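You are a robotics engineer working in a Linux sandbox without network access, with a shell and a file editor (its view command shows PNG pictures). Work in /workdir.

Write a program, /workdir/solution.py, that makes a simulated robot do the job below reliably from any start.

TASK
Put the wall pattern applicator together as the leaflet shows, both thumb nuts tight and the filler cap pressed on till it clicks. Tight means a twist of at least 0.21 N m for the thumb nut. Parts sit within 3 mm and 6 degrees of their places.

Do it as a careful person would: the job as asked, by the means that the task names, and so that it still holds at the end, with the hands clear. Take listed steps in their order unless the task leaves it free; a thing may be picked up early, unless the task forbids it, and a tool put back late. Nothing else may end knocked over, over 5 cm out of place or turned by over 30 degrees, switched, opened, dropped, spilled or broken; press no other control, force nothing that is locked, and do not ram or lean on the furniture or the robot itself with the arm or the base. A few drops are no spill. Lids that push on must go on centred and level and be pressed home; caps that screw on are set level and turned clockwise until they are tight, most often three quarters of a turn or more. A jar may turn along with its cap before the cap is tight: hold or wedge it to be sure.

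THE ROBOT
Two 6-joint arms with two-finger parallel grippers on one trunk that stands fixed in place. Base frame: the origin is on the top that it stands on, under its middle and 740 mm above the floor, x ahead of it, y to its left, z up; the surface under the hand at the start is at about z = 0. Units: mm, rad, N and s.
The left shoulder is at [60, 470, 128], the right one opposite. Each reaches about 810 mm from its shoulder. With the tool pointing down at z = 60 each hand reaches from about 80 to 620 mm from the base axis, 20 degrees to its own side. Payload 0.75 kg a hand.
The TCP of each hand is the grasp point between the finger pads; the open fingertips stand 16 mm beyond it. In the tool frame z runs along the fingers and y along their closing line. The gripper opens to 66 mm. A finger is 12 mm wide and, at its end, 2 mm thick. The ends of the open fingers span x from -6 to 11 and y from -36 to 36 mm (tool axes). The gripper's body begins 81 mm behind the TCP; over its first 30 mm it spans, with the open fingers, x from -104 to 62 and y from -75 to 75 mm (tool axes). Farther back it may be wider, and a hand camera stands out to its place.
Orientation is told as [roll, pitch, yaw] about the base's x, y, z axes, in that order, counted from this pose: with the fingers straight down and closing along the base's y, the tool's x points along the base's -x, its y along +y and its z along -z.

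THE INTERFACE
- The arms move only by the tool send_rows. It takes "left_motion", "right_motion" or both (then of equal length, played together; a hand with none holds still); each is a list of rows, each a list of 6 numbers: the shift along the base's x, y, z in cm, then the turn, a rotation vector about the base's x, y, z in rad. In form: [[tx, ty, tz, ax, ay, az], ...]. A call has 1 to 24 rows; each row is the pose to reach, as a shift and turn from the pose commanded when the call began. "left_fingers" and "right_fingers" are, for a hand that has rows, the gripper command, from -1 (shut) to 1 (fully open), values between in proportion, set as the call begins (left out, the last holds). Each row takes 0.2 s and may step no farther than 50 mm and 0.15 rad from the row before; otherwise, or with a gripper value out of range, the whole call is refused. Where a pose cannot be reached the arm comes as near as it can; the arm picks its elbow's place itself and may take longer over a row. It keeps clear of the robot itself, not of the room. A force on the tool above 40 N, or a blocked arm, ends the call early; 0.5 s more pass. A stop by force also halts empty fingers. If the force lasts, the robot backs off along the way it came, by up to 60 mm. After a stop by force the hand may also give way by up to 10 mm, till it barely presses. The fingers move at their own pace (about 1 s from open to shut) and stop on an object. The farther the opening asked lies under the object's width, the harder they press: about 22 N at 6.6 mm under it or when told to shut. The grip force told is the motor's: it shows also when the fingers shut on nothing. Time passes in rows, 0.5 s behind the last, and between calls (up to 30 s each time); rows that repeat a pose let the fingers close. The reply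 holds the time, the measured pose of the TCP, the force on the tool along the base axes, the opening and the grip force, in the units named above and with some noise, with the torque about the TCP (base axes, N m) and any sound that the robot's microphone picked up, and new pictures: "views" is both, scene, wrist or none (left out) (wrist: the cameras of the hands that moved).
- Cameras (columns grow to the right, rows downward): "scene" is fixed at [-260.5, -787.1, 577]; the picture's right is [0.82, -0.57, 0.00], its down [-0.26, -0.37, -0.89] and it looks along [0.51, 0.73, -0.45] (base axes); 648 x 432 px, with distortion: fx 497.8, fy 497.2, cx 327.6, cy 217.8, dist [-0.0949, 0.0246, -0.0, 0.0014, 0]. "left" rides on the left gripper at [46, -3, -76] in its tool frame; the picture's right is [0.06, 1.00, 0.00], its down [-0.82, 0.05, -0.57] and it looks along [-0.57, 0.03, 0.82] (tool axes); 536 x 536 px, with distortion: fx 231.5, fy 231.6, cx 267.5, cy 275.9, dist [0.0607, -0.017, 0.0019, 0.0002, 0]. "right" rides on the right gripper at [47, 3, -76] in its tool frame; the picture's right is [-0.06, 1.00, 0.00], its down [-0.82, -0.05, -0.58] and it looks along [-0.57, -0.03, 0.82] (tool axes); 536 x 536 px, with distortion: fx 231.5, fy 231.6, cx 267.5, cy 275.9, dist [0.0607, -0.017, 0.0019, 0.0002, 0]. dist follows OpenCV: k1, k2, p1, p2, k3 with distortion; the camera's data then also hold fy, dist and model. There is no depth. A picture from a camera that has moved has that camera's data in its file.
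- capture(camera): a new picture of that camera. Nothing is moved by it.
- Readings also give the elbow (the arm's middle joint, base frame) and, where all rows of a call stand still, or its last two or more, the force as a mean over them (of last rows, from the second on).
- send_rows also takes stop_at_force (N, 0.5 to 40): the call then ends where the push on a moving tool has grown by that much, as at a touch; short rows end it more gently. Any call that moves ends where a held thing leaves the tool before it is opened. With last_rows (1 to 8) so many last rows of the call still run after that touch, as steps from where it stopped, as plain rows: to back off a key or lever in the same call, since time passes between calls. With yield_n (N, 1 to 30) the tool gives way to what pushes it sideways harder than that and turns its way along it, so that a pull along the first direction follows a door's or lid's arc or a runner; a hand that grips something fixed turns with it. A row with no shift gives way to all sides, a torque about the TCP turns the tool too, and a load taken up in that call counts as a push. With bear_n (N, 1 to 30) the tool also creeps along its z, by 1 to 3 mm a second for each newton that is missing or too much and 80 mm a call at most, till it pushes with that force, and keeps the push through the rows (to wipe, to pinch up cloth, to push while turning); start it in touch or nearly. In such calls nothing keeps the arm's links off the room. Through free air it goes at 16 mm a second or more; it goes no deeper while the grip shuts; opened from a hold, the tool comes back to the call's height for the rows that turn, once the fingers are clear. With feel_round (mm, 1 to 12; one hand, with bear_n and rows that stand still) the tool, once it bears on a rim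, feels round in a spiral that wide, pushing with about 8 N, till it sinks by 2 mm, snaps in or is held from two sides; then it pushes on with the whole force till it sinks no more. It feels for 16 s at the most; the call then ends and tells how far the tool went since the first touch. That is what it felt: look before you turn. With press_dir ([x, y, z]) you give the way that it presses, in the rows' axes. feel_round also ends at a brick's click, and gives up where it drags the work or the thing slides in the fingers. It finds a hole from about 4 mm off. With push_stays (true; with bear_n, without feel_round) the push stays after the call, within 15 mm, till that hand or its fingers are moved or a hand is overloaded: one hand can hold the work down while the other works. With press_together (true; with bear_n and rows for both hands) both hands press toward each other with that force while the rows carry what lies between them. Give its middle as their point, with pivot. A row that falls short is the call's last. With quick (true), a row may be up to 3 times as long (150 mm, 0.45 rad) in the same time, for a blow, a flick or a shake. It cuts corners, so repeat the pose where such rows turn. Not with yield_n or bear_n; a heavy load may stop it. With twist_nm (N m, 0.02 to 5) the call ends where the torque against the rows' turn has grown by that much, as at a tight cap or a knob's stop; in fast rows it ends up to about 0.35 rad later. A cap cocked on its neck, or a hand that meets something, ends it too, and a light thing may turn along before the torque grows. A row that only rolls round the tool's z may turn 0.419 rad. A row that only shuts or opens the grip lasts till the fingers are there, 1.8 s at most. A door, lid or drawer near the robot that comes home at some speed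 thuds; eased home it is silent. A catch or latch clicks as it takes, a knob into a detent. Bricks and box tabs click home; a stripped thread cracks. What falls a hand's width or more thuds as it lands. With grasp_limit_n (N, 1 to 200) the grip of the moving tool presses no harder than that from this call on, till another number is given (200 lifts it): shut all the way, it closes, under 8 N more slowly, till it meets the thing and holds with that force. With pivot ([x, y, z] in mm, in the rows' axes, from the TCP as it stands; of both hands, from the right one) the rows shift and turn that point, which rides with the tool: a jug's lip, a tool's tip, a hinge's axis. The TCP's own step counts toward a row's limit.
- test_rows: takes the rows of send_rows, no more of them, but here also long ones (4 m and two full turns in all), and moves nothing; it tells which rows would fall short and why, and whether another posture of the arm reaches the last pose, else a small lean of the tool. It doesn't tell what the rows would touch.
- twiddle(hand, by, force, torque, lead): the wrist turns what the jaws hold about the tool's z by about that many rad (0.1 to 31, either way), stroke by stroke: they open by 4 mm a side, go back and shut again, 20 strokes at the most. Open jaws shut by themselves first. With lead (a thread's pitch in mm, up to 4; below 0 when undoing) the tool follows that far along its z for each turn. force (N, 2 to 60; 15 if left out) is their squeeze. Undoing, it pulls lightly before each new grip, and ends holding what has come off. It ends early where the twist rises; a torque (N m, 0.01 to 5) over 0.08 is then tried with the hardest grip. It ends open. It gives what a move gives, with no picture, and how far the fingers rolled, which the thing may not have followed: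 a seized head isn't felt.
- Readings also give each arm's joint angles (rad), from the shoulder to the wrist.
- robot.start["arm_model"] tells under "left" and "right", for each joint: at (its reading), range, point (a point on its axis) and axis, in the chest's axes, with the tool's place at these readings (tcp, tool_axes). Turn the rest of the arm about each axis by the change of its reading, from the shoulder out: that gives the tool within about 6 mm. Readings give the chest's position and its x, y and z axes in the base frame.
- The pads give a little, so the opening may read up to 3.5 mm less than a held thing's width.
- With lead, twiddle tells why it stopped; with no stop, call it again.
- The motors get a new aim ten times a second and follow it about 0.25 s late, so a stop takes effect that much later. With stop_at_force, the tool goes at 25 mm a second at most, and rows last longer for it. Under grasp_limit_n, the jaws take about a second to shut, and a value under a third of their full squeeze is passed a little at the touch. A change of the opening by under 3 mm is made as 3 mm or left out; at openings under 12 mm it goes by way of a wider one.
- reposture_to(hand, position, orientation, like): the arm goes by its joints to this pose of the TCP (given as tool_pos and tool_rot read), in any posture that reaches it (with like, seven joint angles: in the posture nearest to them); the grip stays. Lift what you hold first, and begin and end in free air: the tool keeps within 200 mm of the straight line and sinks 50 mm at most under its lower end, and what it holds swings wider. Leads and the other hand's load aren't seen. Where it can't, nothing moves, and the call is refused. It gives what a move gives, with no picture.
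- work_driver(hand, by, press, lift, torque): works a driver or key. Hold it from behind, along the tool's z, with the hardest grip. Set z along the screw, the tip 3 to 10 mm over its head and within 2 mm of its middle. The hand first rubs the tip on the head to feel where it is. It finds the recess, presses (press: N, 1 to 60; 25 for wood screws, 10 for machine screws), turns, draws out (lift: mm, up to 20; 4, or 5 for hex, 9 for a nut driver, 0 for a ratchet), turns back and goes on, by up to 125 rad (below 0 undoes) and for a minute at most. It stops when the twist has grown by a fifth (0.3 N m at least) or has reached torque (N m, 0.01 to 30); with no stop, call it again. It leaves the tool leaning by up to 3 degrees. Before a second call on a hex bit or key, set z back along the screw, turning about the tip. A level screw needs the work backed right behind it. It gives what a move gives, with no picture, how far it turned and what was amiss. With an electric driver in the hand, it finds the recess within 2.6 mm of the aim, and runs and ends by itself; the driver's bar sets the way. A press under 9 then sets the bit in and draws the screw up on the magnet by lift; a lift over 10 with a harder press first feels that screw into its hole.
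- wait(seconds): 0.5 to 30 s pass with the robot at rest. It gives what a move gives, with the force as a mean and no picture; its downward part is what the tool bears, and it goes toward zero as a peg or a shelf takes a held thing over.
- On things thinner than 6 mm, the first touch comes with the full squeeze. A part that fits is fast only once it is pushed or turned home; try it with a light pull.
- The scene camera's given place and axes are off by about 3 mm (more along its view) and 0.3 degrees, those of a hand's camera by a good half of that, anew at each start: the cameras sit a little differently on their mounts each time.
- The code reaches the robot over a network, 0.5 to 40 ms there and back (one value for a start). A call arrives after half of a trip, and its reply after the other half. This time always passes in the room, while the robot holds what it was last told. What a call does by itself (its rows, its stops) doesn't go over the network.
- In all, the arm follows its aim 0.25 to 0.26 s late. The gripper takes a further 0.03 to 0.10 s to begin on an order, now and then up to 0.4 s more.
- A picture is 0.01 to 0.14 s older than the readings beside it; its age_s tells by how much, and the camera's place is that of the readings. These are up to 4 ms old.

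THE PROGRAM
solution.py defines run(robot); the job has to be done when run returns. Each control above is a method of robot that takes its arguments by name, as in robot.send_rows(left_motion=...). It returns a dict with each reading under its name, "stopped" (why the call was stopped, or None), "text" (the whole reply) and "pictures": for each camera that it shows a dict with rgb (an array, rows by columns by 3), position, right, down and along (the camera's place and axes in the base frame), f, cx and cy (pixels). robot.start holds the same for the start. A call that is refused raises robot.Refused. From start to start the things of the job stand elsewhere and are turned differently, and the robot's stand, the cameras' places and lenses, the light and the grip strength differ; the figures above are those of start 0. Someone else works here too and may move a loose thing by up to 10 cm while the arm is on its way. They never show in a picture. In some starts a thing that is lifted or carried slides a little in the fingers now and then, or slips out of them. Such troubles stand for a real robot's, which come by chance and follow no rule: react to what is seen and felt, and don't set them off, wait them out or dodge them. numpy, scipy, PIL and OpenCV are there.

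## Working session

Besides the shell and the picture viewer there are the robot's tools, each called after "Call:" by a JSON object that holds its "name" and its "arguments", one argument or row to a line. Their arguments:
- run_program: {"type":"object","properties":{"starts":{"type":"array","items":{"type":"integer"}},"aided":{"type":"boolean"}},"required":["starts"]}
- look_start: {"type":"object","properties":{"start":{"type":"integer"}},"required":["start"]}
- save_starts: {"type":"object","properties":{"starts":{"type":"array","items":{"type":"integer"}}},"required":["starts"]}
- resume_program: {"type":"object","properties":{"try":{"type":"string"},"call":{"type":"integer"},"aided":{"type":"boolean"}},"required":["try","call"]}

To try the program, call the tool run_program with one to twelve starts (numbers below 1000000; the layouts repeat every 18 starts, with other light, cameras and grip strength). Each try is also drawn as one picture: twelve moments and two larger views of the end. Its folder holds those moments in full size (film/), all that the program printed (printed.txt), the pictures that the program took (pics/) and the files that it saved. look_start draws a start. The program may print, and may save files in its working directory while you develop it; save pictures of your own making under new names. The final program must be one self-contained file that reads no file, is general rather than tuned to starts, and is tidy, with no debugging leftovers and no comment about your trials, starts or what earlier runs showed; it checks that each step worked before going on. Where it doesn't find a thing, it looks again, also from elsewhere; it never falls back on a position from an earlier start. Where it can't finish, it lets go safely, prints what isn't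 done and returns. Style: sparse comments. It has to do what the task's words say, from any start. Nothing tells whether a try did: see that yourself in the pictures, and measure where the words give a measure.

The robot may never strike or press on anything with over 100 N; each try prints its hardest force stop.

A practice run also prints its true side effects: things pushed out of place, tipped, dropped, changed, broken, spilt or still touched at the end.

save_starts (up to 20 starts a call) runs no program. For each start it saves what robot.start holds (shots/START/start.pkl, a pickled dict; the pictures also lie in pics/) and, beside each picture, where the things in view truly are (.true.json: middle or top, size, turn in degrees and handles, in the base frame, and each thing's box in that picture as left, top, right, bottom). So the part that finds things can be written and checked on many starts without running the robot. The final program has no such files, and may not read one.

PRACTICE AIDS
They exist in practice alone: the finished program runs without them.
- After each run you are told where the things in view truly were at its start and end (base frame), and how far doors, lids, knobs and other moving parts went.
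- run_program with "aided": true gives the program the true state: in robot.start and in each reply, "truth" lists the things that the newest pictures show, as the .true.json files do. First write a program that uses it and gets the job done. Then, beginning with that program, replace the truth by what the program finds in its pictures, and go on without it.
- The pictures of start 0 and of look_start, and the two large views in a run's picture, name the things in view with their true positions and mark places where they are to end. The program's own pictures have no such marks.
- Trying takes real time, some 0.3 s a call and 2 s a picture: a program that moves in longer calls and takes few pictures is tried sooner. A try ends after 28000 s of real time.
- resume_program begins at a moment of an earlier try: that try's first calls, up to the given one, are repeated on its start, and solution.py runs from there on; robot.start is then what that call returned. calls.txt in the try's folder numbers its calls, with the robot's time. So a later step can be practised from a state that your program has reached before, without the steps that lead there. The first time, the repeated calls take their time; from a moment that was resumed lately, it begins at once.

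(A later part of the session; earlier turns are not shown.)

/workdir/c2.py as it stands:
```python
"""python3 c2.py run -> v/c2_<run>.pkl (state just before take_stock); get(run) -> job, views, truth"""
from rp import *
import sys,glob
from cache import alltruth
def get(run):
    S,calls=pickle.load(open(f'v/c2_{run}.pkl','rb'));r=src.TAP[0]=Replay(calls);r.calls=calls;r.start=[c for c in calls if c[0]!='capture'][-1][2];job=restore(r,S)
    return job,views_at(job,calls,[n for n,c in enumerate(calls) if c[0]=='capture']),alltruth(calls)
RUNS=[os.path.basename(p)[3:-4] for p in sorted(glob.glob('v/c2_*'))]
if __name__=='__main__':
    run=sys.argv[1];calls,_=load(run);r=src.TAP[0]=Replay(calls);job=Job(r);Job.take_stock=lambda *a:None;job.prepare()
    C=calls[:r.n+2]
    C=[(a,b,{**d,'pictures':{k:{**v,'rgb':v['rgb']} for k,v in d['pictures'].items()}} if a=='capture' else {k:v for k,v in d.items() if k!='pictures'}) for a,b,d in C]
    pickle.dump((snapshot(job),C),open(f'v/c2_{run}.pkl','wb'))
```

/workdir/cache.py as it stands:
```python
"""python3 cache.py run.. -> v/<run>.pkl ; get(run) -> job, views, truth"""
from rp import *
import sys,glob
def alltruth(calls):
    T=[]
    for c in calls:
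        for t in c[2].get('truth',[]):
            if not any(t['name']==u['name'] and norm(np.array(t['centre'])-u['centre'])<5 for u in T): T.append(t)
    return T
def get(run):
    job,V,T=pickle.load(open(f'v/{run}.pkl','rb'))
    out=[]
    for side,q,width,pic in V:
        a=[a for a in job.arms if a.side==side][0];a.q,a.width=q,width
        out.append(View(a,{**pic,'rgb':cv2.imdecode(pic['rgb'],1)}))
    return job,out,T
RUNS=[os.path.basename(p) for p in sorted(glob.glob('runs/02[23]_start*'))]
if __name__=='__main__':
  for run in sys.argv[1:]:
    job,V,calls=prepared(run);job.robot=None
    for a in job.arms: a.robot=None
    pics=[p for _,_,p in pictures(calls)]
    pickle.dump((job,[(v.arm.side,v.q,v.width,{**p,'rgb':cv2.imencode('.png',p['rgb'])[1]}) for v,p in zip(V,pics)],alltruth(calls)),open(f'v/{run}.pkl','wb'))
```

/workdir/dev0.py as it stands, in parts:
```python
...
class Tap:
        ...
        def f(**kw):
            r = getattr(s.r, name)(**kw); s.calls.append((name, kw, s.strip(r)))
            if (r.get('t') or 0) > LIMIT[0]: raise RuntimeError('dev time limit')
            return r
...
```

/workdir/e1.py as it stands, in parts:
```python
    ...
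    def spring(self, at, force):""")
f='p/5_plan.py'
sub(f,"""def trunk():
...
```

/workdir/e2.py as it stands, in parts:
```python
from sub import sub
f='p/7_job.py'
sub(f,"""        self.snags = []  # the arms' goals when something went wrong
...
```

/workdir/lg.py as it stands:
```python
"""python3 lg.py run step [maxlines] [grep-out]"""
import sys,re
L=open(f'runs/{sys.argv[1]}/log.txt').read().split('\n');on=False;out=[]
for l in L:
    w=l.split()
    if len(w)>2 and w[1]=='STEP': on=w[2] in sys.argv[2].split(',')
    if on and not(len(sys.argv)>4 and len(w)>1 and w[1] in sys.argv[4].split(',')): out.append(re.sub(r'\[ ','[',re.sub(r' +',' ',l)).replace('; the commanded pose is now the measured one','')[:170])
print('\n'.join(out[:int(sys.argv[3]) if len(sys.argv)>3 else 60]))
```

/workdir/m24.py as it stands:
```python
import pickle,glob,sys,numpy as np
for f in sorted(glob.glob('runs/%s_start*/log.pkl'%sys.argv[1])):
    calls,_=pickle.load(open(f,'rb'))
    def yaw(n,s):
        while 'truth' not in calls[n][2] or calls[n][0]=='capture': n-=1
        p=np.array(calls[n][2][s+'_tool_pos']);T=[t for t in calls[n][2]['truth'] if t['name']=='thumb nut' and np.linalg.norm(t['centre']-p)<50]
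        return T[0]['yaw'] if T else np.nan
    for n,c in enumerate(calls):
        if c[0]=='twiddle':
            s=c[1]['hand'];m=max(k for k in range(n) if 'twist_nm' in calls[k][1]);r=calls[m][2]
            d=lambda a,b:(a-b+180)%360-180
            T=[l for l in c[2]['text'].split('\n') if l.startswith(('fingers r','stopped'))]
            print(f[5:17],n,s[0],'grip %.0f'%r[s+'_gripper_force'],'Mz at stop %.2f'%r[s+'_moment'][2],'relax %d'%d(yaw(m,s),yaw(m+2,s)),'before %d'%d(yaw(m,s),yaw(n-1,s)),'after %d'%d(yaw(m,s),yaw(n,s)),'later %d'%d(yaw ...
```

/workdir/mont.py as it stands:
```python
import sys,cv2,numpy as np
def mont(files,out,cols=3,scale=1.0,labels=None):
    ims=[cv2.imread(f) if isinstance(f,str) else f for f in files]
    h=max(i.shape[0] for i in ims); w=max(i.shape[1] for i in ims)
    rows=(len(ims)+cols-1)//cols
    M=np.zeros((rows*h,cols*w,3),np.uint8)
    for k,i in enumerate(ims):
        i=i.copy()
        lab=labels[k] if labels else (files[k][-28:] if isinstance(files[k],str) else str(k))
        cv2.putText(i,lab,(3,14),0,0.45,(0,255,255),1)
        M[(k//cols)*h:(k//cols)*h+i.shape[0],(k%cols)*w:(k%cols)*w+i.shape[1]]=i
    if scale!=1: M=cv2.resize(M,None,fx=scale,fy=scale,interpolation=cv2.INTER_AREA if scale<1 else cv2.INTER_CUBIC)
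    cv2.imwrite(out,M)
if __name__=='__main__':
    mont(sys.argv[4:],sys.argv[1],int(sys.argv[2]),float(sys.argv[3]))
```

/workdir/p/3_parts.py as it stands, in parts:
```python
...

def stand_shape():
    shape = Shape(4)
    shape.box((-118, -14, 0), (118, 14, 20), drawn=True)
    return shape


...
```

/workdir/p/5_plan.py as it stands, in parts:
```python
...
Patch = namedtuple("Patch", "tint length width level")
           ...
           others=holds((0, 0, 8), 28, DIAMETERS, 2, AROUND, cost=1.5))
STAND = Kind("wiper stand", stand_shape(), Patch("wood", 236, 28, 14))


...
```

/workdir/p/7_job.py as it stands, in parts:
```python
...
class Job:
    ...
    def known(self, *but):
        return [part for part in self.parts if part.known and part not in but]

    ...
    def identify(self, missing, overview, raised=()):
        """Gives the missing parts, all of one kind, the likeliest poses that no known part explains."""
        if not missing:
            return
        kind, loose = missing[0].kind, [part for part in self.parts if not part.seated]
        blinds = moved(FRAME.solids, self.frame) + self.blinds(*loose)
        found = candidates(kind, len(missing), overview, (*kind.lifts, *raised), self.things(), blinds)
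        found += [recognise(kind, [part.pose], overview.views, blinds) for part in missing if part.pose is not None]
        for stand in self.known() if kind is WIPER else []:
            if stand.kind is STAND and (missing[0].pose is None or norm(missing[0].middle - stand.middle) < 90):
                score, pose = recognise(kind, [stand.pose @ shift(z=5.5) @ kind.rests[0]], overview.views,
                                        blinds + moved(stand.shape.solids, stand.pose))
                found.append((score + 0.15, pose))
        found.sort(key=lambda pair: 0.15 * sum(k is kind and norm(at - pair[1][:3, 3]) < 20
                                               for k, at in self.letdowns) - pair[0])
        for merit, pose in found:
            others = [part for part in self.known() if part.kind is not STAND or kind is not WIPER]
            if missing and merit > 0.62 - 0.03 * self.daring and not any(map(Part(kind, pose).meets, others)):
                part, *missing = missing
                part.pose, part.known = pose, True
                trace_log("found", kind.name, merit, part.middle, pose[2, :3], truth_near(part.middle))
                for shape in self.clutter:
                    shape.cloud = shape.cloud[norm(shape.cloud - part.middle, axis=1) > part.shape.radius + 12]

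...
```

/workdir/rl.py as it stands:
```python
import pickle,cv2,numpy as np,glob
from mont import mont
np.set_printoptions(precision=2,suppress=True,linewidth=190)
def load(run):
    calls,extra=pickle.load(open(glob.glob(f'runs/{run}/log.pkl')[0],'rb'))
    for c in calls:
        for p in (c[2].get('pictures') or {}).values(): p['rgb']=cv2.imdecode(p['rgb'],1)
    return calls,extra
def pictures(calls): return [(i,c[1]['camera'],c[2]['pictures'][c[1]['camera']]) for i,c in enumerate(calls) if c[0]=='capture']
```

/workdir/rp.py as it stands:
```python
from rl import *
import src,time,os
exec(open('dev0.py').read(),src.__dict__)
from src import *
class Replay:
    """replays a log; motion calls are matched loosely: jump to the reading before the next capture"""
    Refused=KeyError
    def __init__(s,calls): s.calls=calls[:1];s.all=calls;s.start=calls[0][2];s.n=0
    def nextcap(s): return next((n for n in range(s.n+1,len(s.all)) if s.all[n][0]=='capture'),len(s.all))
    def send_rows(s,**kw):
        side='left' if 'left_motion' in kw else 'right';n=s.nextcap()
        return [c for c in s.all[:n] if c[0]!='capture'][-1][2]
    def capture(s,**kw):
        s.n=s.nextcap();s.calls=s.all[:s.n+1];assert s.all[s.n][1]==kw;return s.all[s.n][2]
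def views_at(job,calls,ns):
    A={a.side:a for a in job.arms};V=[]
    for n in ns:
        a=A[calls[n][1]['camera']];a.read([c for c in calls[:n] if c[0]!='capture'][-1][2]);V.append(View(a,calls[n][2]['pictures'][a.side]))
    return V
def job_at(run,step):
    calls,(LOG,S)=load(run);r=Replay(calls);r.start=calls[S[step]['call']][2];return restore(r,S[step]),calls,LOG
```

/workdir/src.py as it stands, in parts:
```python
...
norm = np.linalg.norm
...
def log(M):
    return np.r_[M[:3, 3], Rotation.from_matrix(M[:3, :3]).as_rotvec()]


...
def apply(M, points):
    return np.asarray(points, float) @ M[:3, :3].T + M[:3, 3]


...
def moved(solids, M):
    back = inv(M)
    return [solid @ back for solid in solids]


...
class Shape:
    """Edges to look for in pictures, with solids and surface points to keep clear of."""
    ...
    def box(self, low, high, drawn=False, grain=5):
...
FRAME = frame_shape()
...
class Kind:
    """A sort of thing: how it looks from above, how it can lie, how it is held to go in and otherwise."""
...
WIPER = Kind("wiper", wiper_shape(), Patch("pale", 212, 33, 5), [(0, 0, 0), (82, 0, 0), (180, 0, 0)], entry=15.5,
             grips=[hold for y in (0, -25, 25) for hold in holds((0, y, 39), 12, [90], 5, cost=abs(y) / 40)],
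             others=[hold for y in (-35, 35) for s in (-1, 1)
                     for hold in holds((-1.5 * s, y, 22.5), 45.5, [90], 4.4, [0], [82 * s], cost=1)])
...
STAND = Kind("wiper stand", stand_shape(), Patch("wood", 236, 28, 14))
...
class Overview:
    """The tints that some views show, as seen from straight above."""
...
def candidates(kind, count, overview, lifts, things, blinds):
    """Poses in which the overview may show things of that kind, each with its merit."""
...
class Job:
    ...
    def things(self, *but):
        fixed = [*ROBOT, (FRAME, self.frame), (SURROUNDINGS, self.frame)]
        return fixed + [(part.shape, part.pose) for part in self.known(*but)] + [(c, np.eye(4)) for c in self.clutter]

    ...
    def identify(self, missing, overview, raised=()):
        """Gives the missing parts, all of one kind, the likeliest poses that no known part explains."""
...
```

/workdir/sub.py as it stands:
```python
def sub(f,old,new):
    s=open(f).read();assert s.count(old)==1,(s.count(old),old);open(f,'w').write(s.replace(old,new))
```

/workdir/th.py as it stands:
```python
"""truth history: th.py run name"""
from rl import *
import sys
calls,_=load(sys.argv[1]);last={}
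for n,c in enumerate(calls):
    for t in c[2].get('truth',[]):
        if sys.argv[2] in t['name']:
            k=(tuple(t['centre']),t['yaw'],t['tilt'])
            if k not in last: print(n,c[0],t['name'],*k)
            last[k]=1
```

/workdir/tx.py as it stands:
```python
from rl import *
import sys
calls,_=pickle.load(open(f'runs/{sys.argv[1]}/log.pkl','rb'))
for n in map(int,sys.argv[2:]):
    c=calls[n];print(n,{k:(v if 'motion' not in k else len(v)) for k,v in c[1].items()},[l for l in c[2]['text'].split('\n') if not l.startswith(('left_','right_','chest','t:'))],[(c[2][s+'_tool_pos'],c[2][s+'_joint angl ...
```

```bash
cd /workdir && cat > m28.py <<'E'
from c2 import *
import sys
sh=Shape(4);sh.box((-118,-14,0),(118,14,20),drawn=True);sh.box((-106,-1.5,5.5),(106,1.5,38.5),drawn=True);sh.box((-69,-6,38.5),(69,6,50.5),drawn=True)
LS=Kind("loaded",sh,STAND.patch)
for run in sys.argv[1:]:
    job,views,T=get(run);ov=Overview(views);bl=moved(FRAME.solids,job.frame)
    for kind in ROLLERS: job.identify([p for p in job.parts if p.kind is kind],ov)
    w=[t for t in T if 'wiper' in t['name']];st=[t for t in T if 'stand' in t['name']]
    out=[]
    for kind in LS,STAND,WIPER:
        F=sorted(candidates(kind,1,ov,(0,),job.things(),bl),key=lambda f:-f[0])[:3]
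        out.append(kind.name[-5:]+' '+' '.join('%.2f%s'%(m,'*' if any(norm(apply(M,kind.shape.middle)[:2]-t['centre'][:2])<12 for t in w+st) else '') for m,M in F))
    print(run,'tilt',w[0]['tilt'] if w else None,'stand',len(st),' | '.join(out),flush=True)
E
python3 -c "
from c2 import *
print(*RUNS,sep='\n')" | OMP_NUM_THREADS=1 xargs -P2 -n6 python3 m28.py 2>&1 | sort | tail -40
```

```text
022_start100 tilt 2 stand 0 oaded 0.96* 0.74 0.51 | stand 0.97* 0.77 0.70 | wiper 0.50 0.45 0.44
022_start101 tilt 2 stand 0 oaded 0.98* 0.67 0.50 | stand 0.95* 0.72 0.63 | wiper 0.53 0.49 0.47
022_start102 tilt 2 stand 0 oaded 0.84* 0.62 0.52 | stand 0.87* 0.69 0.64 | wiper 0.47 0.46 0.46
022_start103 tilt 81 stand 0 oaded 0.65 0.47 0.45 | stand 1.02 0.63 0.62 | wiper 0.75* 0.57 0.45
022_start104 tilt 2 stand 0 oaded 0.94* 0.70 0.50 | stand 0.88* 0.75 0.62 | wiper 0.45 0.44 0.43
022_start105 tilt 2 stand 0 oaded 0.89* 0.58 0.50 | stand 0.91* 0.71 0.71 | wiper 0.47 0.45 0.43
022_start106 tilt 81 stand 0 oaded 0.66 0.48 0.48 | stand 0.96 0.70 0.67 | wiper 0.93* 0.42 0.41
022_start107 tilt 2 stand 0 oaded 0.96* 0.71 0.58 | stand 0.96* 0.80 0.78 | wiper 0.50 0.48 0.48
022_start108 tilt 2 stand 0 oaded 0.82* 0.62 0.48 | stand 0.81* 0.74 0.68 | wiper 0.53 0.52 0.48
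023_start109 tilt 81 stand 0 oaded 0.80 0.62 0.58 | stand 1.04 0.89 0.66 | wiper 0.89* 0.62 0.58
023_start110 tilt 2 stand 0 oaded 0.93* 0.85* 0.62 | stand 0.90* 0.84* 0.74 | wiper 0.45 0.44 0.43
023_start111 tilt 81 stand 0 oaded 0.67 0.56 0.47 | stand 1.06 0.85 0.62 | wiper 1.02* 0.51 0.49
023_start112 tilt 2 stand 0 oaded 0.98* 0.71 0.54 | stand 0.93* 0.77 0.70 | wiper 0.53 0.52 0.48
023_start113 tilt 2 stand 0 oaded 0.95* 0.67 0.52 | stand 0.90* 0.74 0.68 | wiper 0.43 0.40 0.37
023_start114 tilt 81 stand 0 oaded 0.70 0.53 0.39 | stand 1.08 0.49 0.49 | wiper 0.89* 0.65 0.63
023_start115 tilt 81 stand 0 oaded 0.69 0.61 0.47 | stand 1.03 0.86 0.61 | wiper 0.83* 0.60 0.47
023_start116 tilt 81 stand 0 oaded 0.68 0.51 0.49 | stand 0.96 0.67 0.63 | wiper 0.91* 0.54 0.47
023_start117 tilt 81 stand 0 oaded 0.63 0.53 0.53 | stand 1.06 0.90 0.55 | wiper 0.98* 0.48 0.47
027_start198 tilt 2 stand 0 oaded 0.94* 0.69 0.49 | stand 0.92* 0.69 0.67 | wiper 0.57 0.50 0.49
027_start200 tilt 2 stand 0 oaded 0.85* 0.61 0.47 | stand 0.80* 0.67 0.60 | wiper 0.49 0.47 0.46
027_start205 tilt 81 stand 0 oaded 0.71 0.61 0.54 | stand 1.06 0.83 0.63 | wiper 0.85* 0.56 0.49
027_start206 tilt 81 stand 0 oaded 0.70 0.55 0.48 | stand 1.04 0.86 0.68 | wiper 0.95* 0.46 0.43
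027_start207 tilt 81 stand 0 oaded 0.53 0.47 0.45 | stand 0.96 0.87 0.52 | wiper 0.95* 0.49 0.47
027_start210 tilt 2 stand 0 oaded 0.87* 0.62 0.58 | stand 0.91* 0.70 0.69 | wiper 0.51 0.50 0.47
027_start212 tilt 2 stand 0 oaded 0.99* 0.74 0.47 | stand 0.92* 0.76 0.63 | wiper 0.45 0.44 0.41
027_start214 tilt 81 stand 0 oaded 0.69 0.49 0.48 | stand 0.97 0.85 0.66 | wiper 0.94* 0.48 0.43
028_start217 tilt 81 stand 0 oaded 0.75 0.54 0.53 | stand 1.06 0.91 0.69 | wiper 0.91* 0.58 0.56
028_start218 tilt 2 stand 0 oaded 0.76* 0.50 0.47 | stand 0.84 0.63 0.63 | wiper 0.53 0.52 0.52
028_start219 tilt 81 stand 0 oaded 0.69 0.55 0.52 | stand 1.05 0.84 0.60 | wiper 0.96* 0.52 0.43
028_start220 tilt 2 stand 0 oaded 0.93* 0.56 0.48 | stand 0.87* 0.73 0.61 | wiper 0.47 0.46 0.44
028_start221 tilt 2 stand 0 oaded 0.95* 0.65 0.52 | stand 0.90* 0.69 0.69 | wiper 0.46 0.42 0.40
028_start223 tilt 81 stand 0 oaded 0.73 0.63 0.58 | stand 1.06 0.88 0.66 | wiper 0.89* 0.61 0.53
028_start225 tilt 81 stand 0 oaded 0.65 0.49 0.41 | stand 1.06 0.87 0.48 | wiper 0.83* 0.56 0.52
028_start227 tilt 2 stand 0 oaded 0.85* 0.42 0.42 | stand 0.93* 0.55 0.55 | wiper 0.56 0.45 0.45
028_start230 tilt 2 stand 0 oaded 0.98* 0.72 0.48 | stand 0.93* 0.75 0.66 | wiper 0.47 0.43 0.42
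028_start232 tilt 81 stand 0 oaded 0.69 0.53 0.48 | stand 0.96 0.82 0.55 | wiper 0.96* 0.46 0.45
```

```bash
cd /workdir && python3 - <<'E'
from sub import sub
sub('p/3_parts.py','''def stand_shape():
    shape = Shape(4)
    shape.box((-118, -14, 0), (118, 14, 20), drawn=True)
    return shape
''','''def stand_shape(full):
    shape = Shape(4)
    shape.box((-118, -14, 0), (118, 14, 20), drawn=True)
    if full:
        shape.box((-106, -1.5, 5.5), (106, 1.5, 38.5), drawn=True)
        shape.box((-69, -6, 38.5), (69, 6, 50.5), drawn=True)
    return shape
''')
sub('p/5_plan.py','''STAND = Kind("wiper stand", stand_shape(), Patch("wood", 236, 28, 14))
''','''STAND, FULL_STAND = (Kind("wiper stand", stand_shape(full), Patch("wood", 236, 28, 14)) for full in (False, True))
''')
sub('p/7_job.py','''        for stand in self.known() if kind is WIPER else []:
''','''        if kind is STAND:
            found += [(merit + 0.25, pose) for merit, pose in candidates(FULL_STAND, 1, overview, (0,), self.things(), blinds)]
        for stand in self.known() if kind is WIPER else []:
''')
E
python3 lg.py 028_start219 12,13 200 frame,load,slide?,pick,last,aligned,plan | cut -c1-200; python3 m24.py '028*' 2>&1 | tail -32
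```

```text
530 STEP 12 thumb nut t 984.10
544 gripped 26.50 24.40 [0.31 0.18 -0.03 -0. 0. -0. ] [0.1 4.3 1.9]
551 entered [-0.18 0.23 6.08 0.36 -0.16 -0.27] [0.3 1.7 8.6]
553 stroke 2.87 [-1.07 0.56 8.97] 26.50 False None
558 stroke 8.26 [-0.33 1.24 8.89] 26.90 False None
562 stroke 13.62 [-0.31 0.48 8.68] 27.20 False None
566 stroke 19.01 [-0.39 0.68 8.58] 26.50 False None
570 stroke 24.39 [-0.71 0.37 8.58] 26.50 False None
574 stroke 29.78 [-0.57 0.3 8.57] 26.90 False None
578 stroke 35.16 [-0.43 1.46 8.2 ] 26.90 False None
582 stroke 38.71 [0.57 1.66 8.4 ] 26.20 True stopped in row 17 (left hand): the torque grew by the amount asked
589 tight 0.30 ['fingers rolled: 0.698', 'strokes: 2', 'stopped: the twist at the wrist rose to the torque asked for'] [-0.71 1. 7.26] thumb nut [239.0, 187.0, 88.0] yaw 
592 seen thumb nut score 0.97/66 [-0.35 0.16 0.66 -0.02 -0.38 -0. ]
592 truth thumb nut [239.0, 187.0, 88.0] yaw -142.0 tilt 0
592 STEP 13 thumb nut t 1127.70
604 gripped 26.90 24.20 [-0.56 -0.81 -0.11 0. -0. -0. ] [1.1 1.8 3.9]
612 entered [0.06 -0.45 8.24 0.86 -1.11 -0.56] [-0.1 1.1 2.9]
613 entered [0.33 0.2 5.04 0.86 -1.11 -0.57] [0.6 1. 3.5]
615 stroke 2.60 [0.09 -0.1 8.06] 26.50 False None
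620 stroke 7.99 [0.3 0.26 9.76] 26.50 False None
624 stroke 13.35 [0.4 0.57 9.66] 26.90 False None
628 stroke 18.72 [0.41 0.79 9.46] 27.20 False None
632 stroke 24.10 [-0.03 -0.17 9.35] 26.50 False None
636 stroke 29.48 [0.67 0.64 9.66] 26.50 False None
640 stroke 34.86 [0.21 0.04 9.65] 26.90 False None
644 stroke 37.77 [0.44 0.19 9.74] 27.20 True stopped in row 14 (right hand): the torque grew by the amount asked
652 tight 0.30 ['fingers rolled: 1.204', 'strokes: 3'] [-3.75 4.25 -1. ] thumb nut [239.0, -26.0, 88.0] yaw 31.0 tilt 0
652 stroke 39.03 [-3.75 4.25 -1. ] 66.00 False None
653 TROUBLE thumb nut stopped in row 1 (right hand): the held thing left the tool
653 FAILED thumb nut stopped in row 1 (right hand): the held thing left the tool
028_start217 592 l grip 26 Mz at stop -0.15 relax 0 before 0 after 19 later 19 0.506 True t 14 [-2.  1. -0.]
028_start217 686 r grip 25 Mz at stop -0.13 relax -1 before -1 after 22 later 22 0.698 True t 14 [ 1. -2. -3.]
028_start218 706 l grip 33 Mz at stop -0.14 relax 0 before 0 after 23 later 23 0.506 True t 14 [ 0. -0. -0.]
028_start218 772 r grip 33 Mz at stop -0.12 relax 0 before 0 after 33 later 33 0.506 True t 15 [-0. -1. -0.]
028_start219 589 l grip 24 Mz at stop -0.16 relax 0 before 0 after 23 later 23 0.698 True t 15 [-2. -0.  0.]
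028_start219 652 r grip 24 Mz at stop -0.21 relax 0 before 0 after 21 later 21 1.204 False t 46 [-5.  2. -9.]
028_start220 536 l grip 33 Mz at stop -0.15 relax 0 before 0 after 19 later 19 0.733 True t 15 [-0.  1.  1.]
028_start220 608 r grip 33 Mz at stop -0.17 relax 0 before 0 after 25 later 25 0.524 True t 15 [ 1. -1.  1.]
028_start221 632 l grip 33 Mz at stop -0.15 relax 0 before 0 after 27 later 27  0.14 True t 13 [-0.  1.  0.]
028_start221 695 r grip 33 Mz at stop -0.14 relax 0 before 0 after 29 later 29 0.227 True t 14 [-0. -0.  0.]
028_start223 547 l grip 31 Mz at stop -0.17 relax 0 before 0 after 21 later 21 0.803 True t 15 [-2.  1.  0.]
028_start223 609 r grip 31 Mz at stop -0.21 relax 0 before 0 after 17 later 17  0.75 True t 16 [-3. -5. -2.]
028_start225 687 r grip 33 Mz at stop -0.07 relax 0 before 0 after 27 later 27  0.14 True t 14 [-0.  0. -0.]
028_start225 747 r grip 33 Mz at stop -0.19 relax 0 before 0 after 19 later 19 0.436 True t 14 [ 1. -1. -0.]
028_start227 614 l grip 21 Mz at stop -0.13 relax -1 before 0 after 13 later 13 1.204 False t 41 [-8.  8. -3.]
028_start227 632 l grip 22 Mz at stop -0.24 relax 0 before 0 after 2 later 2 0.227 True t 13 [-3.  0.  0.]
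028_start227 698 r grip 22 Mz at stop -0.17 relax 0 before 0 after 23 later 23  0.96 True t 17 [ 1. -8.  0.]
028_start230 591 l grip 33 Mz at stop -0.07 relax 0 before 0 after 19 later 19 1.204 False t 9 [-2.  4.  0.]
028_start230 608 l grip 33 Mz at stop -0.24 relax -1 before -1 after 5 later 5 0.209 True t 43 [ 0.  0. -7.]
028_start230 678 r grip 32 Mz at stop -0.16 relax 0 before 0 after 22 later 22 0.698 True t 15 [ 0. -1. -1.]
028_start232 622 l grip 32 Mz at stop -0.24 relax 0 before 0 after 14 later 14  0.14 True t 29 [ 3. -0.  2.]
028_start232 712 l grip 32 Mz at stop -0.18 relax -1 before -1 after 22 later 22 0.524 True t 36 [ 0.  0. -6.]
```

```bash
cd /workdir && cat m24.py; python3 tx.py 028_start219 651 652 653 | cut -c1-600;  python3 tx.py 028_start230 591 608| cut -c1-600; python3 lg.py 028_start230 12 200 frame,load,slide?,pick,last,aligned,plan | tail -8; python3 th.py 028_start230 nut | tail -32 | head -22
```

```text
import pickle,glob,sys,numpy as np
for f in sorted(glob.glob('runs/%s_start*/log.pkl'%sys.argv[1])):
    calls,_=pickle.load(open(f,'rb'))
    def yaw(n,s):
        while 'truth' not in calls[n][2] or calls[n][0]=='capture': n-=1
        p=np.array(calls[n][2][s+'_tool_pos']);T=[t for t in calls[n][2]['truth'] if t['name']=='thumb nut' and np.linalg.norm(t['centre']-p)<50]
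        return T[0]['yaw'] if T else np.nan
    for n,c in enumerate(calls):
        if c[0]=='twiddle':
            s=c[1]['hand'];m=max(k for k in range(n) if 'twist_nm' in calls[k][1]);r=calls[m][2]
            d=lambda a,b:(a-b+180)%360-180
            T=[l for l in c[2]['text'].split('\n') if l.startswith(('fingers r','stopped'))]
            print(f[5:17],n,s[0],'grip %.0f'%r[s+'_gripper_force'],'Mz at stop %.2f'%r[s+'_moment'][2],'relax %d'%d(yaw(m,s),yaw(m+2,s)),'before %d'%d(yaw(m,s),yaw(n-1,s)),'after %d'%d(yaw(m,s),yaw(n,s)),'later %d'%d(yaw(m,s),yaw(n+2,s)),T[0][-5:],len(T)>1,'t %.0f'%(c[2]['t']-calls[n-1][2]['t']),np.round(np.array(c[2][s+'_tool_pos'])-calls[n-1][2][s+'_tool_pos']))
651 {'right_motion': 1, 'right_fingers': -1.0} ["right joints allow a turn about the tool's z of: [4.014, -1.92]"] [([239.0, -26.3, 101.5], [1.196, 0.456, 0.0, 1.353, -0.024, 1.328, -1.002])]
652 {'hand': 'right', 'by': 1.2, 'force': 60, 'torque': 0.3, 'lead': 1.0} ['fingers rolled: 1.204', 'strokes: 3'] []
653 {'right_motion': 1, 'right_fingers': 0.21212121212121215} ["right joints allow a turn about the tool's z of: [2.793, -3.316]", 'stopped in row 1 (right hand): the held thing left the tool; the commanded pose is now the measured one'] [([234.8, -24.6, 93.0], [1.208, 0.475, 0.0, 1.347, -0.026, 1.33, 0.265])]
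591 {'hand': 'left', 'by': 1.2, 'force': 60, 'torque': 0.3, 'lead': 1.0} ['fingers rolled: 1.204', 'strokes: 2'] []
608 {'hand': 'left', 'by': 1.2, 'force': 60, 'torque': 0.27999999999999997, 'lead': 1.0} ['fingers rolled: 0.209', 'strokes: 2', 'stopped: the twist at the wrist rose to the torque asked for'] []
580 stroke 35.04 [-0.68 0.39 7.95] 27.10 False None
584 stroke 38.81 [-0.9 0.76 8.25] 26.40 True stopped in row 18 (left hand): the torque grew by the amount asked
591 tight 0.30 ['fingers rolled: 1.204', 'strokes: 2'] [4.33 3.02 8.02] thumb nut [290.0, 187.0, 88.0] yaw 8.0 tilt 0
591 stroke 40.02 [4.33 3.02 8.02] 41.20 False None
600 stroke 40.06 [0.12 0.61 7.24] 26.70 True stopped in row 2 (left hand): the torque grew by the amount asked
608 tight 0.28 ['fingers rolled: 0.209', 'strokes: 2', 'stopped: the twist at the wrist rose to the torque asked for'] [-0.02 0.26 0.22] thumb nut [289.0, 187.0, 88.0] ya
611 seen thumb nut score 0.88/66 [-0.09 0.21 0.4 -0.39 0.35 0. ]
611 truth thumb nut [289.0, 187.0, 88.0] yaw 13.0 tilt 0
600 send_rows thumb nut (290.0, 187.0, 88.0) 18.0 0
601 send_rows thumb nut (290.0, 187.0, 88.0) 19.0 0
607 send_rows thumb nut (289.0, 187.0, 88.0) 19.0 0
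608 twiddle thumb nut (289.0, 187.0, 88.0) 13.0 0
626 send_rows thumb nut (86.0, -188.0, 8.0) 73.0 0
627 send_rows thumb nut (87.0, -187.0, 32.0) 73.0 0
628 send_rows thumb nut (289.0, -28.0, 111.0) 53.0 0
630 send_rows thumb nut (289.0, -27.0, 105.0) 52.0 0
631 send_rows thumb nut (288.0, -27.0, 102.0) 52.0 0
632 send_rows thumb nut (289.0, -26.0, 102.0) 52.0 0
633 send_rows thumb nut (289.0, -28.0, 98.0) 52.0 0
634 send_rows thumb nut (288.0, -28.0, 98.0) 52.0 0
635 send_rows thumb nut (288.0, -26.0, 102.0) 52.0 0
636 send_rows thumb nut (289.0, -26.0, 97.0) 52.0 0
637 send_rows thumb nut (289.0, -27.0, 94.0) 57.0 0
639 send_rows thumb nut (289.0, -27.0, 93.0) -108.0 0
644 send_rows thumb nut (289.0, -27.0, 93.0) -56.0 0
645 send_rows thumb nut (289.0, -27.0, 93.0) -57.0 0
647 send_rows thumb nut (290.0, 187.0, 88.0) 13.0 0
648 send_rows thumb nut (289.0, -27.0, 92.0) -5.0 0
649 send_rows thumb nut (289.0, -27.0, 92.0) -6.0 0
652 send_rows thumb nut (289.0, -27.0, 91.0) 46.0 0
```

```bash
cd /workdir && ls runs/028_start230 runs/028_start230/film | head -40; cat runs/028_start230/printed.txt | tail; sed -n 585,612p runs/028_start230/calls.txt | cut -c1-220; python3 - <<'E'
from rl import *
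calls,_=pickle.load(open('runs/028_start230/log.pkl','rb'))
print([t for t in calls[608][2]['truth'] if 'nut' in t['name']])
for n in range(583,612):
    c=calls[n]
    if c[0]!='capture': print(n,c[0],c[2]['left_moment'],c[2]['left_contact_force'],c[2]['left_gripper_width'],c[2]['left_joint angles'][6],[t['yaw'] for t in c[2]['truth'] if 'nut' in t['name']])
E
```

```text
runs/028_start230:
calls.txt
film
film.png
log.pkl
log.txt
pics
printed.txt
solution.py

runs/028_start230/film:
00_0s.png
01_40s.png
02_82s.png
03_159s.png
04_226s.png
05_317s.png
06_494s.png
07_683s.png
08_893s.png
09_1044s.png
10_1264s.png
11_1441s.png
FAILED filler cap out of reach
585 1112.2 s send_rows
586 1113.2 s send_rows
587 1114.9 s send_rows
588 1117.4 s send_rows
589 1119.9 s send_rows
590 1121.0 s send_rows
591 1130.0 s twiddle
592 1130.7 s send_rows
593 1132.8 s send_rows
594 1134.3 s send_rows
595 1135.7 s send_rows
596 1137.0 s send_rows
597 1139.5 s send_rows
598 1142.1 s send_rows
599 1143.0 s send_rows
600 1143.8 s send_rows
601 1144.5 s send_rows
602 1145.5 s send_rows
603 1147.0 s send_rows
604 1149.5 s send_rows
605 1152.0 s send_rows
606 1154.6 s send_rows
607 1155.5 s send_rows
608 1198.2 s twiddle
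609 1199.3 s send_rows
610 1200.8 s send_rows
611 1200.9 s capture
612 1205.9 s send_rows
[{'name': 'thumb nut', 'centre': [86.0, -188.0, 8.0], 'size': [28.0, 28.0, 16.0], 'yaw': 72.0, 'tilt': 0, 'foot_top_z': [0.0, 16.0]}, {'name': 'thumb nut', 'centre': [289.0, 187.0, 88.0], 'size': [28.0, 28.0, 16.0], 'yaw': 13.0, 'tilt': 0, 'foot_top_z': [80.0, 96.0]}]
583 send_rows [-0.03, 0.01, 0.04] [-1.1, 1.5, 0.7] 26.7 2.69 [72.0, -114.0]
584 send_rows [0.01, 0.03, -0.07] [-0.1, 0.1, -0.4] 26.4 -1.086 [72.0, 27.0]
585 send_rows [0.08, 0.14, -0.04] [-0.1, -0.4, -0.4] 26.4 -1.084 [72.0, 27.0]
586 send_rows [-0.02, -0.03, -0.02] [-0.1, -0.3, 0.5] 39.6 -1.084 [72.0, 27.0]
587 send_rows [0.03, -0.03, -0.03] [0.2, -0.4, -0.3] 39.6 0.984 [72.0, 27.0]
588 send_rows [0.01, 0.02, 0.0] [0.7, -1.1, 1.1] 39.6 0.99 [72.0, 27.0]
589 send_rows [0.06, 0.01, -0.01] [0.6, 0.0, 0.9] 39.6 0.979 [72.0, 27.0]
590 send_rows [-0.15, 0.04, -0.04] [0.9, 0.5, 5.8] 26.4 0.981 [72.0, 27.0]
591 twiddle [0.02, 0.01, 0.01] [1.0, -1.0, -0.3] 41.2 -0.225 [72.0, 8.0]
592 send_rows [0.02, 0.03, 0.02] [1.5, -1.2, 0.5] 41.2 -0.225 [72.0, 8.0]
593 send_rows [-0.04, -0.06, -0.08] [0.3, 0.2, -0.9] 41.2 2.683 [72.0, 8.0]
594 send_rows [-0.04, -0.01, 0.02] [0.9, 0.5, -1.7] 41.2 2.69 [72.0, 8.0]
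595 send_rows [0.04, 0.02, -0.02] [-1.5, 1.2, 0.1] 41.2 2.69 [72.0, 8.0]
596 send_rows [0.0, -0.01, 0.03] [-0.4, -0.1, 1.1] 41.2 2.684 [72.0, 8.0]
597 send_rows [0.01, 0.06, -0.04] [0.6, 0.2, 1.8] 41.2 2.679 [72.0, 8.0]
598 send_rows [-0.01, 0.03, -0.02] [0.4, -0.5, 0.6] 41.2 2.688 [72.0, 8.0]
599 send_rows [-0.06, 0.09, 0.02] [0.3, -0.4, 5.3] 26.7 2.69 [72.0, 8.0]
600 send_rows [-0.1, 0.02, -0.24] [-0.9, 0.3, 2.1] 26.7 2.649 [72.0, 18.0]
601 send_rows [0.03, -0.07, -0.1] [-0.5, 0.4, 0.6] 26.7 2.662 [72.0, 19.0]
602 send_rows [-0.07, -0.02, -0.01] [0.1, 0.8, 0.4] 39.9 2.665 [72.0, 19.0]
603 send_rows [0.0, 0.03, 0.02] [0.7, 0.0, -0.5] 39.9 1.021 [72.0, 19.0]
604 send_rows [0.03, 0.06, -0.03] [0.1, -0.2, 0.8] 39.9 1.007 [72.0, 19.0]
605 send_rows [0.04, 0.02, -0.03] [-0.2, -0.5, 0.8] 39.9 1.019 [72.0, 19.0]
606 send_rows [0.0, 0.05, -0.02] [0.2, -0.1, 0.5] 39.9 1.019 [72.0, 19.0]
607 send_rows [0.05, 0.03, -0.03] [0.6, 0.0, 4.9] 26.4 1.019 [72.0, 19.0]
608 twiddle [-0.04, 0.04, -0.07] [-0.3, -0.4, -1.0] 66.0 0.325 [72.0, 13.0]
609 send_rows [0.0, 0.02, -0.03] [0.7, 0.4, 0.0] 34.0 0.332 [72.0, 13.0]
610 send_rows [-0.02, -0.06, -0.02] [1.0, 0.5, -1.4] 34.0 0.332 [72.0, 13.0]
```

```bash
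cd /workdir && python3 lg.py 028_start225 14 60 frame,pick,plan | cut -c1-200; grep -h -o "heard:.*" -r runs/028*/log.txt | sort | uniq -c | head; python3 - <<'E'
import pickle,glob,collections
C=collections.Counter()
for f in glob.glob('runs/02[4-8]*/log.pkl'):
    calls,_=pickle.load(open(f,'rb'))
    for c in calls:
        for l in c[2]['text'].split('\n'):
            if 'heard' in l: C[l]+=1
print(C, list(calls[-1][2].keys()))
E
```

```text
750 STEP 14 filler cap t 1519.60
754 last 0.81 53 [272.96 -289.11 1.46] filler cap [279.0, -288.0, 8.0] yaw 69.0 tilt 0
761 gripped 26.70 32.80 [1.24 0.28 0.91 -0. 0. -0. ] [-0.7 0.4 4.6]
764 slide? filler cap score 0.84/37 [-1.39 0. 1.12 -0.02 -5.34 -0. ]
764 load filler cap score 0.84/37 [-1.39 0. 1.12 -0.02 -5.34 -0. ]
768 aligned [0.52 0.34 -0.01] [0.49 0.03 -0.29]
769 entered [-0.69 -0.62 5.68 0.57 0.19 -0.17] [-0.6 0.8 7.3]
770 entered [-0.64 -0.45 5.66 0.67 0.13 -0.17] [-1.5 -0.8 10.6]
774 aligned [0.66 0.01 0.14] [0.24 -0.15 0.18]
775 entered [-0.37 -0.37 6.31 0.37 -0.15 0.19] [-1.9 -1.2 4.8]
776 entered [-0.32 -0.2 5.59 0.47 -0.2 0.25] [-1.4 0.4 10.9]
777 felt [-2.51 -0.01 5.3 0.27 -1.46 -1.45] [3.4 -1.6 7.8] ['the right tool went since the first touch: [-2.1, 1.2, -0.4]']
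777 entered [-2.51 -0.01 5.3 0.27 -1.46 -1.45] [3.4 -1.6 7.8]
784 aligned [-0.29 1.83 0.04] [0.24 0.18 0.1 ]
785 entered [-0.63 2.23 7.4 0.44 0.2 0.11] [-1.9 -0.4 11.2]
786 entered [-0.6 2.04 6.98 0.54 0.15 0.11] [-3.3 -3.4 13.4]
793 aligned [0.14 1.96 -2.15] [0.18 0.09 0.23]
794 entered [-1.53 -0.22 4.94 0.23 0.2 0.35] [0.9 1.7 9.6]
795 sunk [-1.44 -0.17 4.74 0.23 0.2 0.35] [-0.8 -0.6 10.4]
796 more [-1.69 -0.29 3.02 0.28 0.17 0.35] [-1.4 0.6 13.6]
800 seen filler cap score 0.79/38 [-0. -0.2 1.43 -0.3 0.74 -0. ]
800 truth filler cap [384.0, -119.0, 64.0] yaw 18.0 tilt 0
806 press [0.44 -0.36 -1.13] [1.1 0.6 11.1] []
807 press [0.44 -0.36 -1.13] [2.5 2.6 11.2] []
808 press [0.14 -0.21 -1.43] [2.2 2.9 14.7] []
809 press [0.18 -0.25 -1.53] [2.2 2.9 19.6] []
810 press [0.08 -0.25 -1.53] [3.4 3.5 22.8] []
811 press [0.04 -0.21 -1.63] [5.7 6.7 25.7] []
812 press [-0.02 -0.26 -1.64] [6.4 8.2 28.7] []
813 press [-0.07 -0.23 -1.74] [10.1 10.5 33. ] []
814 press [-0.17 -0.33 -1.84] [8.1 10.4 35.5] []
819 seen filler cap score 0.62/55 [-0.46 -0.47 2.85 0.72 -0.02 -0. ]
819 truth filler cap [384.0, -119.0, 64.0] yaw 18.0 tilt 0
824 press [-0.46 0.3 -0.95] [0.1 0.6 10.1] ['stops so far: 1, the hardest at 42 N']
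825 press [-0.53 0.33 -0.97] [2.5 2.1 13.4] ['stops so far: 1, the hardest at 42 N']
826 press [-0.54 0.28 -1.07] [1.6 2.3 15.9] ['stops so far: 1, the hardest at 42 N']
827 press [-0.63 0.38 -1.07] [4.2 4.5 19.5] ['stops so far: 1, the hardest at 42 N']
828 press [-0.63 0.38 -1.17] [6.5 6.8 21.3] ['stops so far: 1, the hardest at 42 N']
829 press [-0.59 0.35 -1.26] [6. 6.8 28.2] ['stops so far: 1, the hardest at 42 N']
830 press [-0.69 0.25 -1.26] [5.8 7. 31.9] ['stops so far: 1, the hardest at 42 N']
831 press [-0.93 0.38 -1.47] [7.3 8.8 34.8] ['stops so far: 1, the hardest at 42 N']
836 seen filler cap score 0.67/55 [-0.43 -0.59 2.78 0.47 -0.03 -0. ]
836 truth filler cap [384.0, -119.0, 64.0] yaw 18.0 tilt 0
843 press [0.21 -0.09 -0.99] [0.2 1.5 6.2] ['stops so far: 2, the hardest at 42 N']
844 press [0.17 -0.06 -1.1 ] [0.8 1.1 9.7] ['stops so far: 2, the hardest at 42 N']
845 press [0.13 -0.02 -1.11] [2.6 4.2 13.6] ['stops so far: 2, the hardest at 42 N']
846 press [0.13 -0.02 -1.21] [2.1 4.3 18.2] ['stops so far: 2, the hardest at 42 N']
847 press [0.13 -0.02 -1.21] [3.4 5.2 21.8] ['stops so far: 2, the hardest at 42 N']
848 press [0.07 0.04 -1.3 ] [5.6 6.8 25.7] ['stops so far: 2, the hardest at 42 N']
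849 press [-0.03 -0.06 -1.4 ] [7.3 9.2 28.9] ['stops so far: 2, the hardest at 42 N']
850 press [-0.03 -0.06 -1.4 ] [6.7 8.1 32. ] ['stops so far: 2, the hardest at 42 N']
851 press [-0.07 -0.02 -1.51] [9.2 8.9 34.4] ['stops so far: 2, the hardest at 42 N']
856 seen filler cap score 0.71/55 [-0.51 -0.56 2.81 0.35 -0.08 -0. ]
856 truth filler cap [384.0, -119.0, 64.0] yaw 18.0 tilt 0
861 press [-0.33 -0.08 -1.11] [-1.1 -0.6 9.1] ['stops so far: 3, the hardest at 42 N']
862 press [-0.33 -0.08 -1.21] [-1.5 0.2 13.7] ['stops so far: 3, the hardest at 42 N']
863 press [-0.4 -0.03 -1.22] [2.2 2.3 16.4] ['stops so far: 3, the hardest at 42 N']
864 press [-0.4 -0.03 -1.32] [1.4 3.2 22.8] ['stops so far: 3, the hardest at 42 N']
865 press [-0.4 -0.03 -1.32] [3.6 4.9 24.7] ['stops so far: 3, the hardest at 42 N']
866 press [-0.45 -0.06 -1.42] [3.9 4.5 30.2] ['stops so far: 3, the hardest at 42 N']
      1 heard: snap', 'stops so far: 1, the hardest at 44 N']
      1 heard: snap', 'stops so far: 3, the hardest at 42 N']
      1 heard: snap', 'stops so far: 5, the hardest at 49 N']
      1 heard: snap', 'stops so far: 8, the hardest at 54 N']
      6 heard: snap']
Counter({'heard: snap': 15, 'heard: thud': 4, 'heard: thud, thud': 2, 'heard: pop': 1}) ['stopped', 'text', 't', 'left_tool_pos', 'left_tool_rot', 'left_contact_force', 'left_mean force', 'left_moment', 'left_gripper_width', 'left_gripper_force', 'left_joint angles', 'left_elbow', 'right_tool_pos', 'right_tool_rot', 'right_contact_force', 'right_mean force', 'right_moment', 'right_gripper_width', 'right_gripper_force', 'right_joint angles', 'right_elbow', "left joints allow a turn about the tool's z of", 'chest position', 'chest axes', 'stops so far', 'truth', 'pictures']
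```

```bash
cd /workdir && python3 lg.py 028_start227 0,1,2,3,4,5 200 frame,pick,plan,last,slide? | cut -c1-160 | awk '$1>=180 && $1<=215'; python3 th.py 028_start227 block | awk '$1>=180 && $1<=230'; python3 lg.py 028_start225 11 60 frame,pick,slide? | cut -c1-160; python3 th.py 028_start225 bar | tail -12
```

```text
191 gripped 13.20 22.10 [0.42 -1.5 4.87 0. -0. -0. ] [0.2 -7.2 0.2]
195 load bearing block score 0.66/73 [-0.14 -0.09 -0.46 -0.03 -3.41 0.04]
199 aligned [-0.1 0.01 0.18] [0.73 0.25 0.15]
200 entered [0.65 0.02 8.59 0.7 0.11 0.3 ] [-0.4 3.4 11. ]
201 sunk [0.42 0.57 8.38 1. 0.32 0.3 ] [-3.5 6.7 23.6]
202 more [0.33 0.91 7.98 1.07 0.37 0.3 ] [-5. 9.7 34.1]
203 TROUBLE bearing block stopped in row 3 (left hand): the force on the tool passed its limit at 44 N (the readings are from after the stop)
208 load bearing block score 0.76/74 [0.03 0.03 -0.01 0.02 0.04 -0.01]
213 put 4.22 [0. 5.1 17.8]
191 send_rows bearing block (65.0, -115.0, 13.0) 105.0 0
192 send_rows bearing block (65.0, -118.0, 44.0) 105.0 1
193 send_rows bearing block (222.0, 104.0, 151.0) -139.0 1
194 send_rows bearing block (215.0, 239.0, 77.0) -90.0 2
195 capture bearing block (215.0, 240.0, 77.0) -90.0 2
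196 send_rows bearing block (214.0, 236.0, 71.0) -90.0 5
197 send_rows bearing block (219.0, 235.0, 74.0) -90.0 5
198 send_rows bearing block (214.0, 236.0, 67.0) -90.0 5
199 send_rows bearing block (214.0, 237.0, 68.0) -90.0 5
199 send_rows bearing block (317.0, 238.0, 57.0) 91.0 0
200 send_rows bearing block (213.0, 237.0, 62.0) -90.0 5
201 send_rows bearing block (214.0, 236.0, 62.0) -90.0 5
201 send_rows bearing block (265.0, 236.0, 57.0) 90.0 0
203 send_rows bearing block (214.0, 236.0, 62.0) -90.0 4
205 send_rows bearing block (214.0, 238.0, 96.0) -90.0 4
206 send_rows bearing block (82.0, 97.0, 34.0) -180.0 6
207 send_rows bearing block (82.0, 97.0, 28.0) -180.0 6
209 send_rows bearing block (82.0, 98.0, 16.0) -180.0 6
210 send_rows bearing block (82.0, 98.0, 14.0) -180.0 6
211 send_rows bearing block (82.0, 98.0, 14.0) -180.0 5
213 send_rows bearing block (82.0, 98.0, 14.0) -180.0 4
215 send_rows bearing block (81.0, 98.0, 13.0) -180.0 0
226 send_rows bearing block (82.0, 98.0, 13.0) -180.0 0
227 send_rows bearing block (81.0, 98.0, 39.0) -179.0 0
228 send_rows bearing block (213.0, 237.0, 81.0) 90.0 0
229 send_rows bearing block (213.0, 238.0, 81.0) 90.0 0
517 STEP 11 keeper bar t 995.80
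517 plan keeper bar True right [0.17 0. -0.98] 0.16 [260.29 -177.81 70. ] [0. 0. 1.]
522 last 0.96 191 [342.49 -511.2 -0.77] keeper bar [350.0, -511.0, 5.0] yaw -6.0 tilt 0
522 plan keeper bar True right [0.18 -0.09 -0.98] 0.16 [260.29 -177.81 70. ] [0. 0. 1.]
531 gripped 19.10 33.00 [-0.12 6.01 -1.14 -0.02 0. 0.01] [2.6 -0.4 9.2]
533 TROUBLE keeper bar it slipped out of the fingers
542 found keeper bar 0.84 [345.91 -511.68 9.99] [-0. 1. -0.] keeper bar [352.0, -512.0, 10.0] yaw 175.0 tilt 90
542 plan keeper bar True right [-0. 0. -1.]
546 last 0.87 165 [350.57 -512.48 9.51] keeper bar [352.0, -512.0, 10.0] yaw 175.0 tilt 90
546 TROUBLE keeper bar there is no way to hold it
555 found keeper bar 0.83 [345.48 -512.28 9.95] [0.01 1. 0.01] keeper bar [352.0, -512.0, 10.0] yaw 175.0 tilt 90
555 plan keeper bar True right [0.5 0. -0.87]
559 last 0.99 78 [350.51 -512.69 11.55] keeper bar [352.0, -512.0, 10.0] yaw 175.0 tilt 90
559 TROUBLE keeper bar there is no way to hold it
568 found keeper bar 0.64 [342.05 -508.45 29.96] [-0. 1. 0.] keeper bar [352.0, -512.0, 10.0] yaw 175.0 tilt 90
568 plan keeper bar True right [-0.42 0. -0.91]
572 last 0.97 191 [350.84 -512.47 9.43] keeper bar [352.0, -512.0, 10.0] yaw 175.0 tilt 90
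572 TROUBLE keeper bar there is no way to hold it
581 found keeper bar 0.63 [342.04 -508.23 29.96] [0. 1. 0.] keeper bar [352.0, -512.0, 10.0] yaw 175.0 tilt 90
581 plan keeper bar True right [-0. 0. -1.]
585 last 0.86 173 [340.74 -512.76 9.35] keeper bar [352.0, -512.0, 10.0] yaw 175.0 tilt 90
585 TROUBLE keeper bar there is no way to hold it
594 found keeper bar 0.65 [339.51 -514.25 29.96] [0. 1. -0.] keeper bar [352.0, -512.0, 10.0] yaw 175.0 tilt 90
594 plan keeper bar True right [0.5 0. -0.87]
598 last 1.00 137 [341.54 -513.07 11.32] keeper bar [352.0, -512.0, 10.0] yaw 175.0 tilt 90
598 TROUBLE keeper bar there is no way to hold it
607 found keeper bar 0.63 [444.96 -771.51 65.01] [0. 0. 1.] None
607 plan keeper bar True right [0. -0. -1.] 0.15 [260.29 -177.81 70. ] [0. 0. 1.]
612 last 0.38 191 [451.55 -770.37 80.57] None
612 TROUBLE keeper bar it is not where it was
621 found keeper bar 0.62 [211.54 -744.27 16.77] [-0. 0.42 0.91] None
621 plan keeper bar True right [-0. -0.42 -0.91] 0.15 [260.29 -177.81 70. ] [0. 0. 1.]
625 last 0.43 191 [216.14 -753.5 -6.06] None
625 TROUBLE keeper bar it is not where it was
625 FAILED keeper bar it is not where it was
508 send_rows keeper bar (264.0, 37.0, 95.0) -90.0 1
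509 send_rows keeper bar (265.0, 36.0, 98.0) -90.0 1
510 send_rows keeper bar (266.0, 37.0, 101.0) -90.0 2
511 send_rows keeper bar (265.0, 37.0, 98.0) -90.0 1
512 send_rows keeper bar (265.0, 38.0, 92.0) -90.0 2
513 send_rows keeper bar (265.0, 38.0, 78.0) -90.0 2
515 send_rows keeper bar (265.0, 38.0, 75.0) -90.0 0
531 send_rows keeper bar (355.0, -511.0, 6.0) -7.0 4
532 send_rows keeper bar (357.0, -510.0, 31.0) -7.0 5
533 send_rows keeper bar (352.0, -512.0, 10.0) 175.0 90
648 send_rows keeper bar (265.0, 37.0, 75.0) -90.0 0
886 send_rows keeper bar (266.0, 37.0, 75.0) -90.0 0
```

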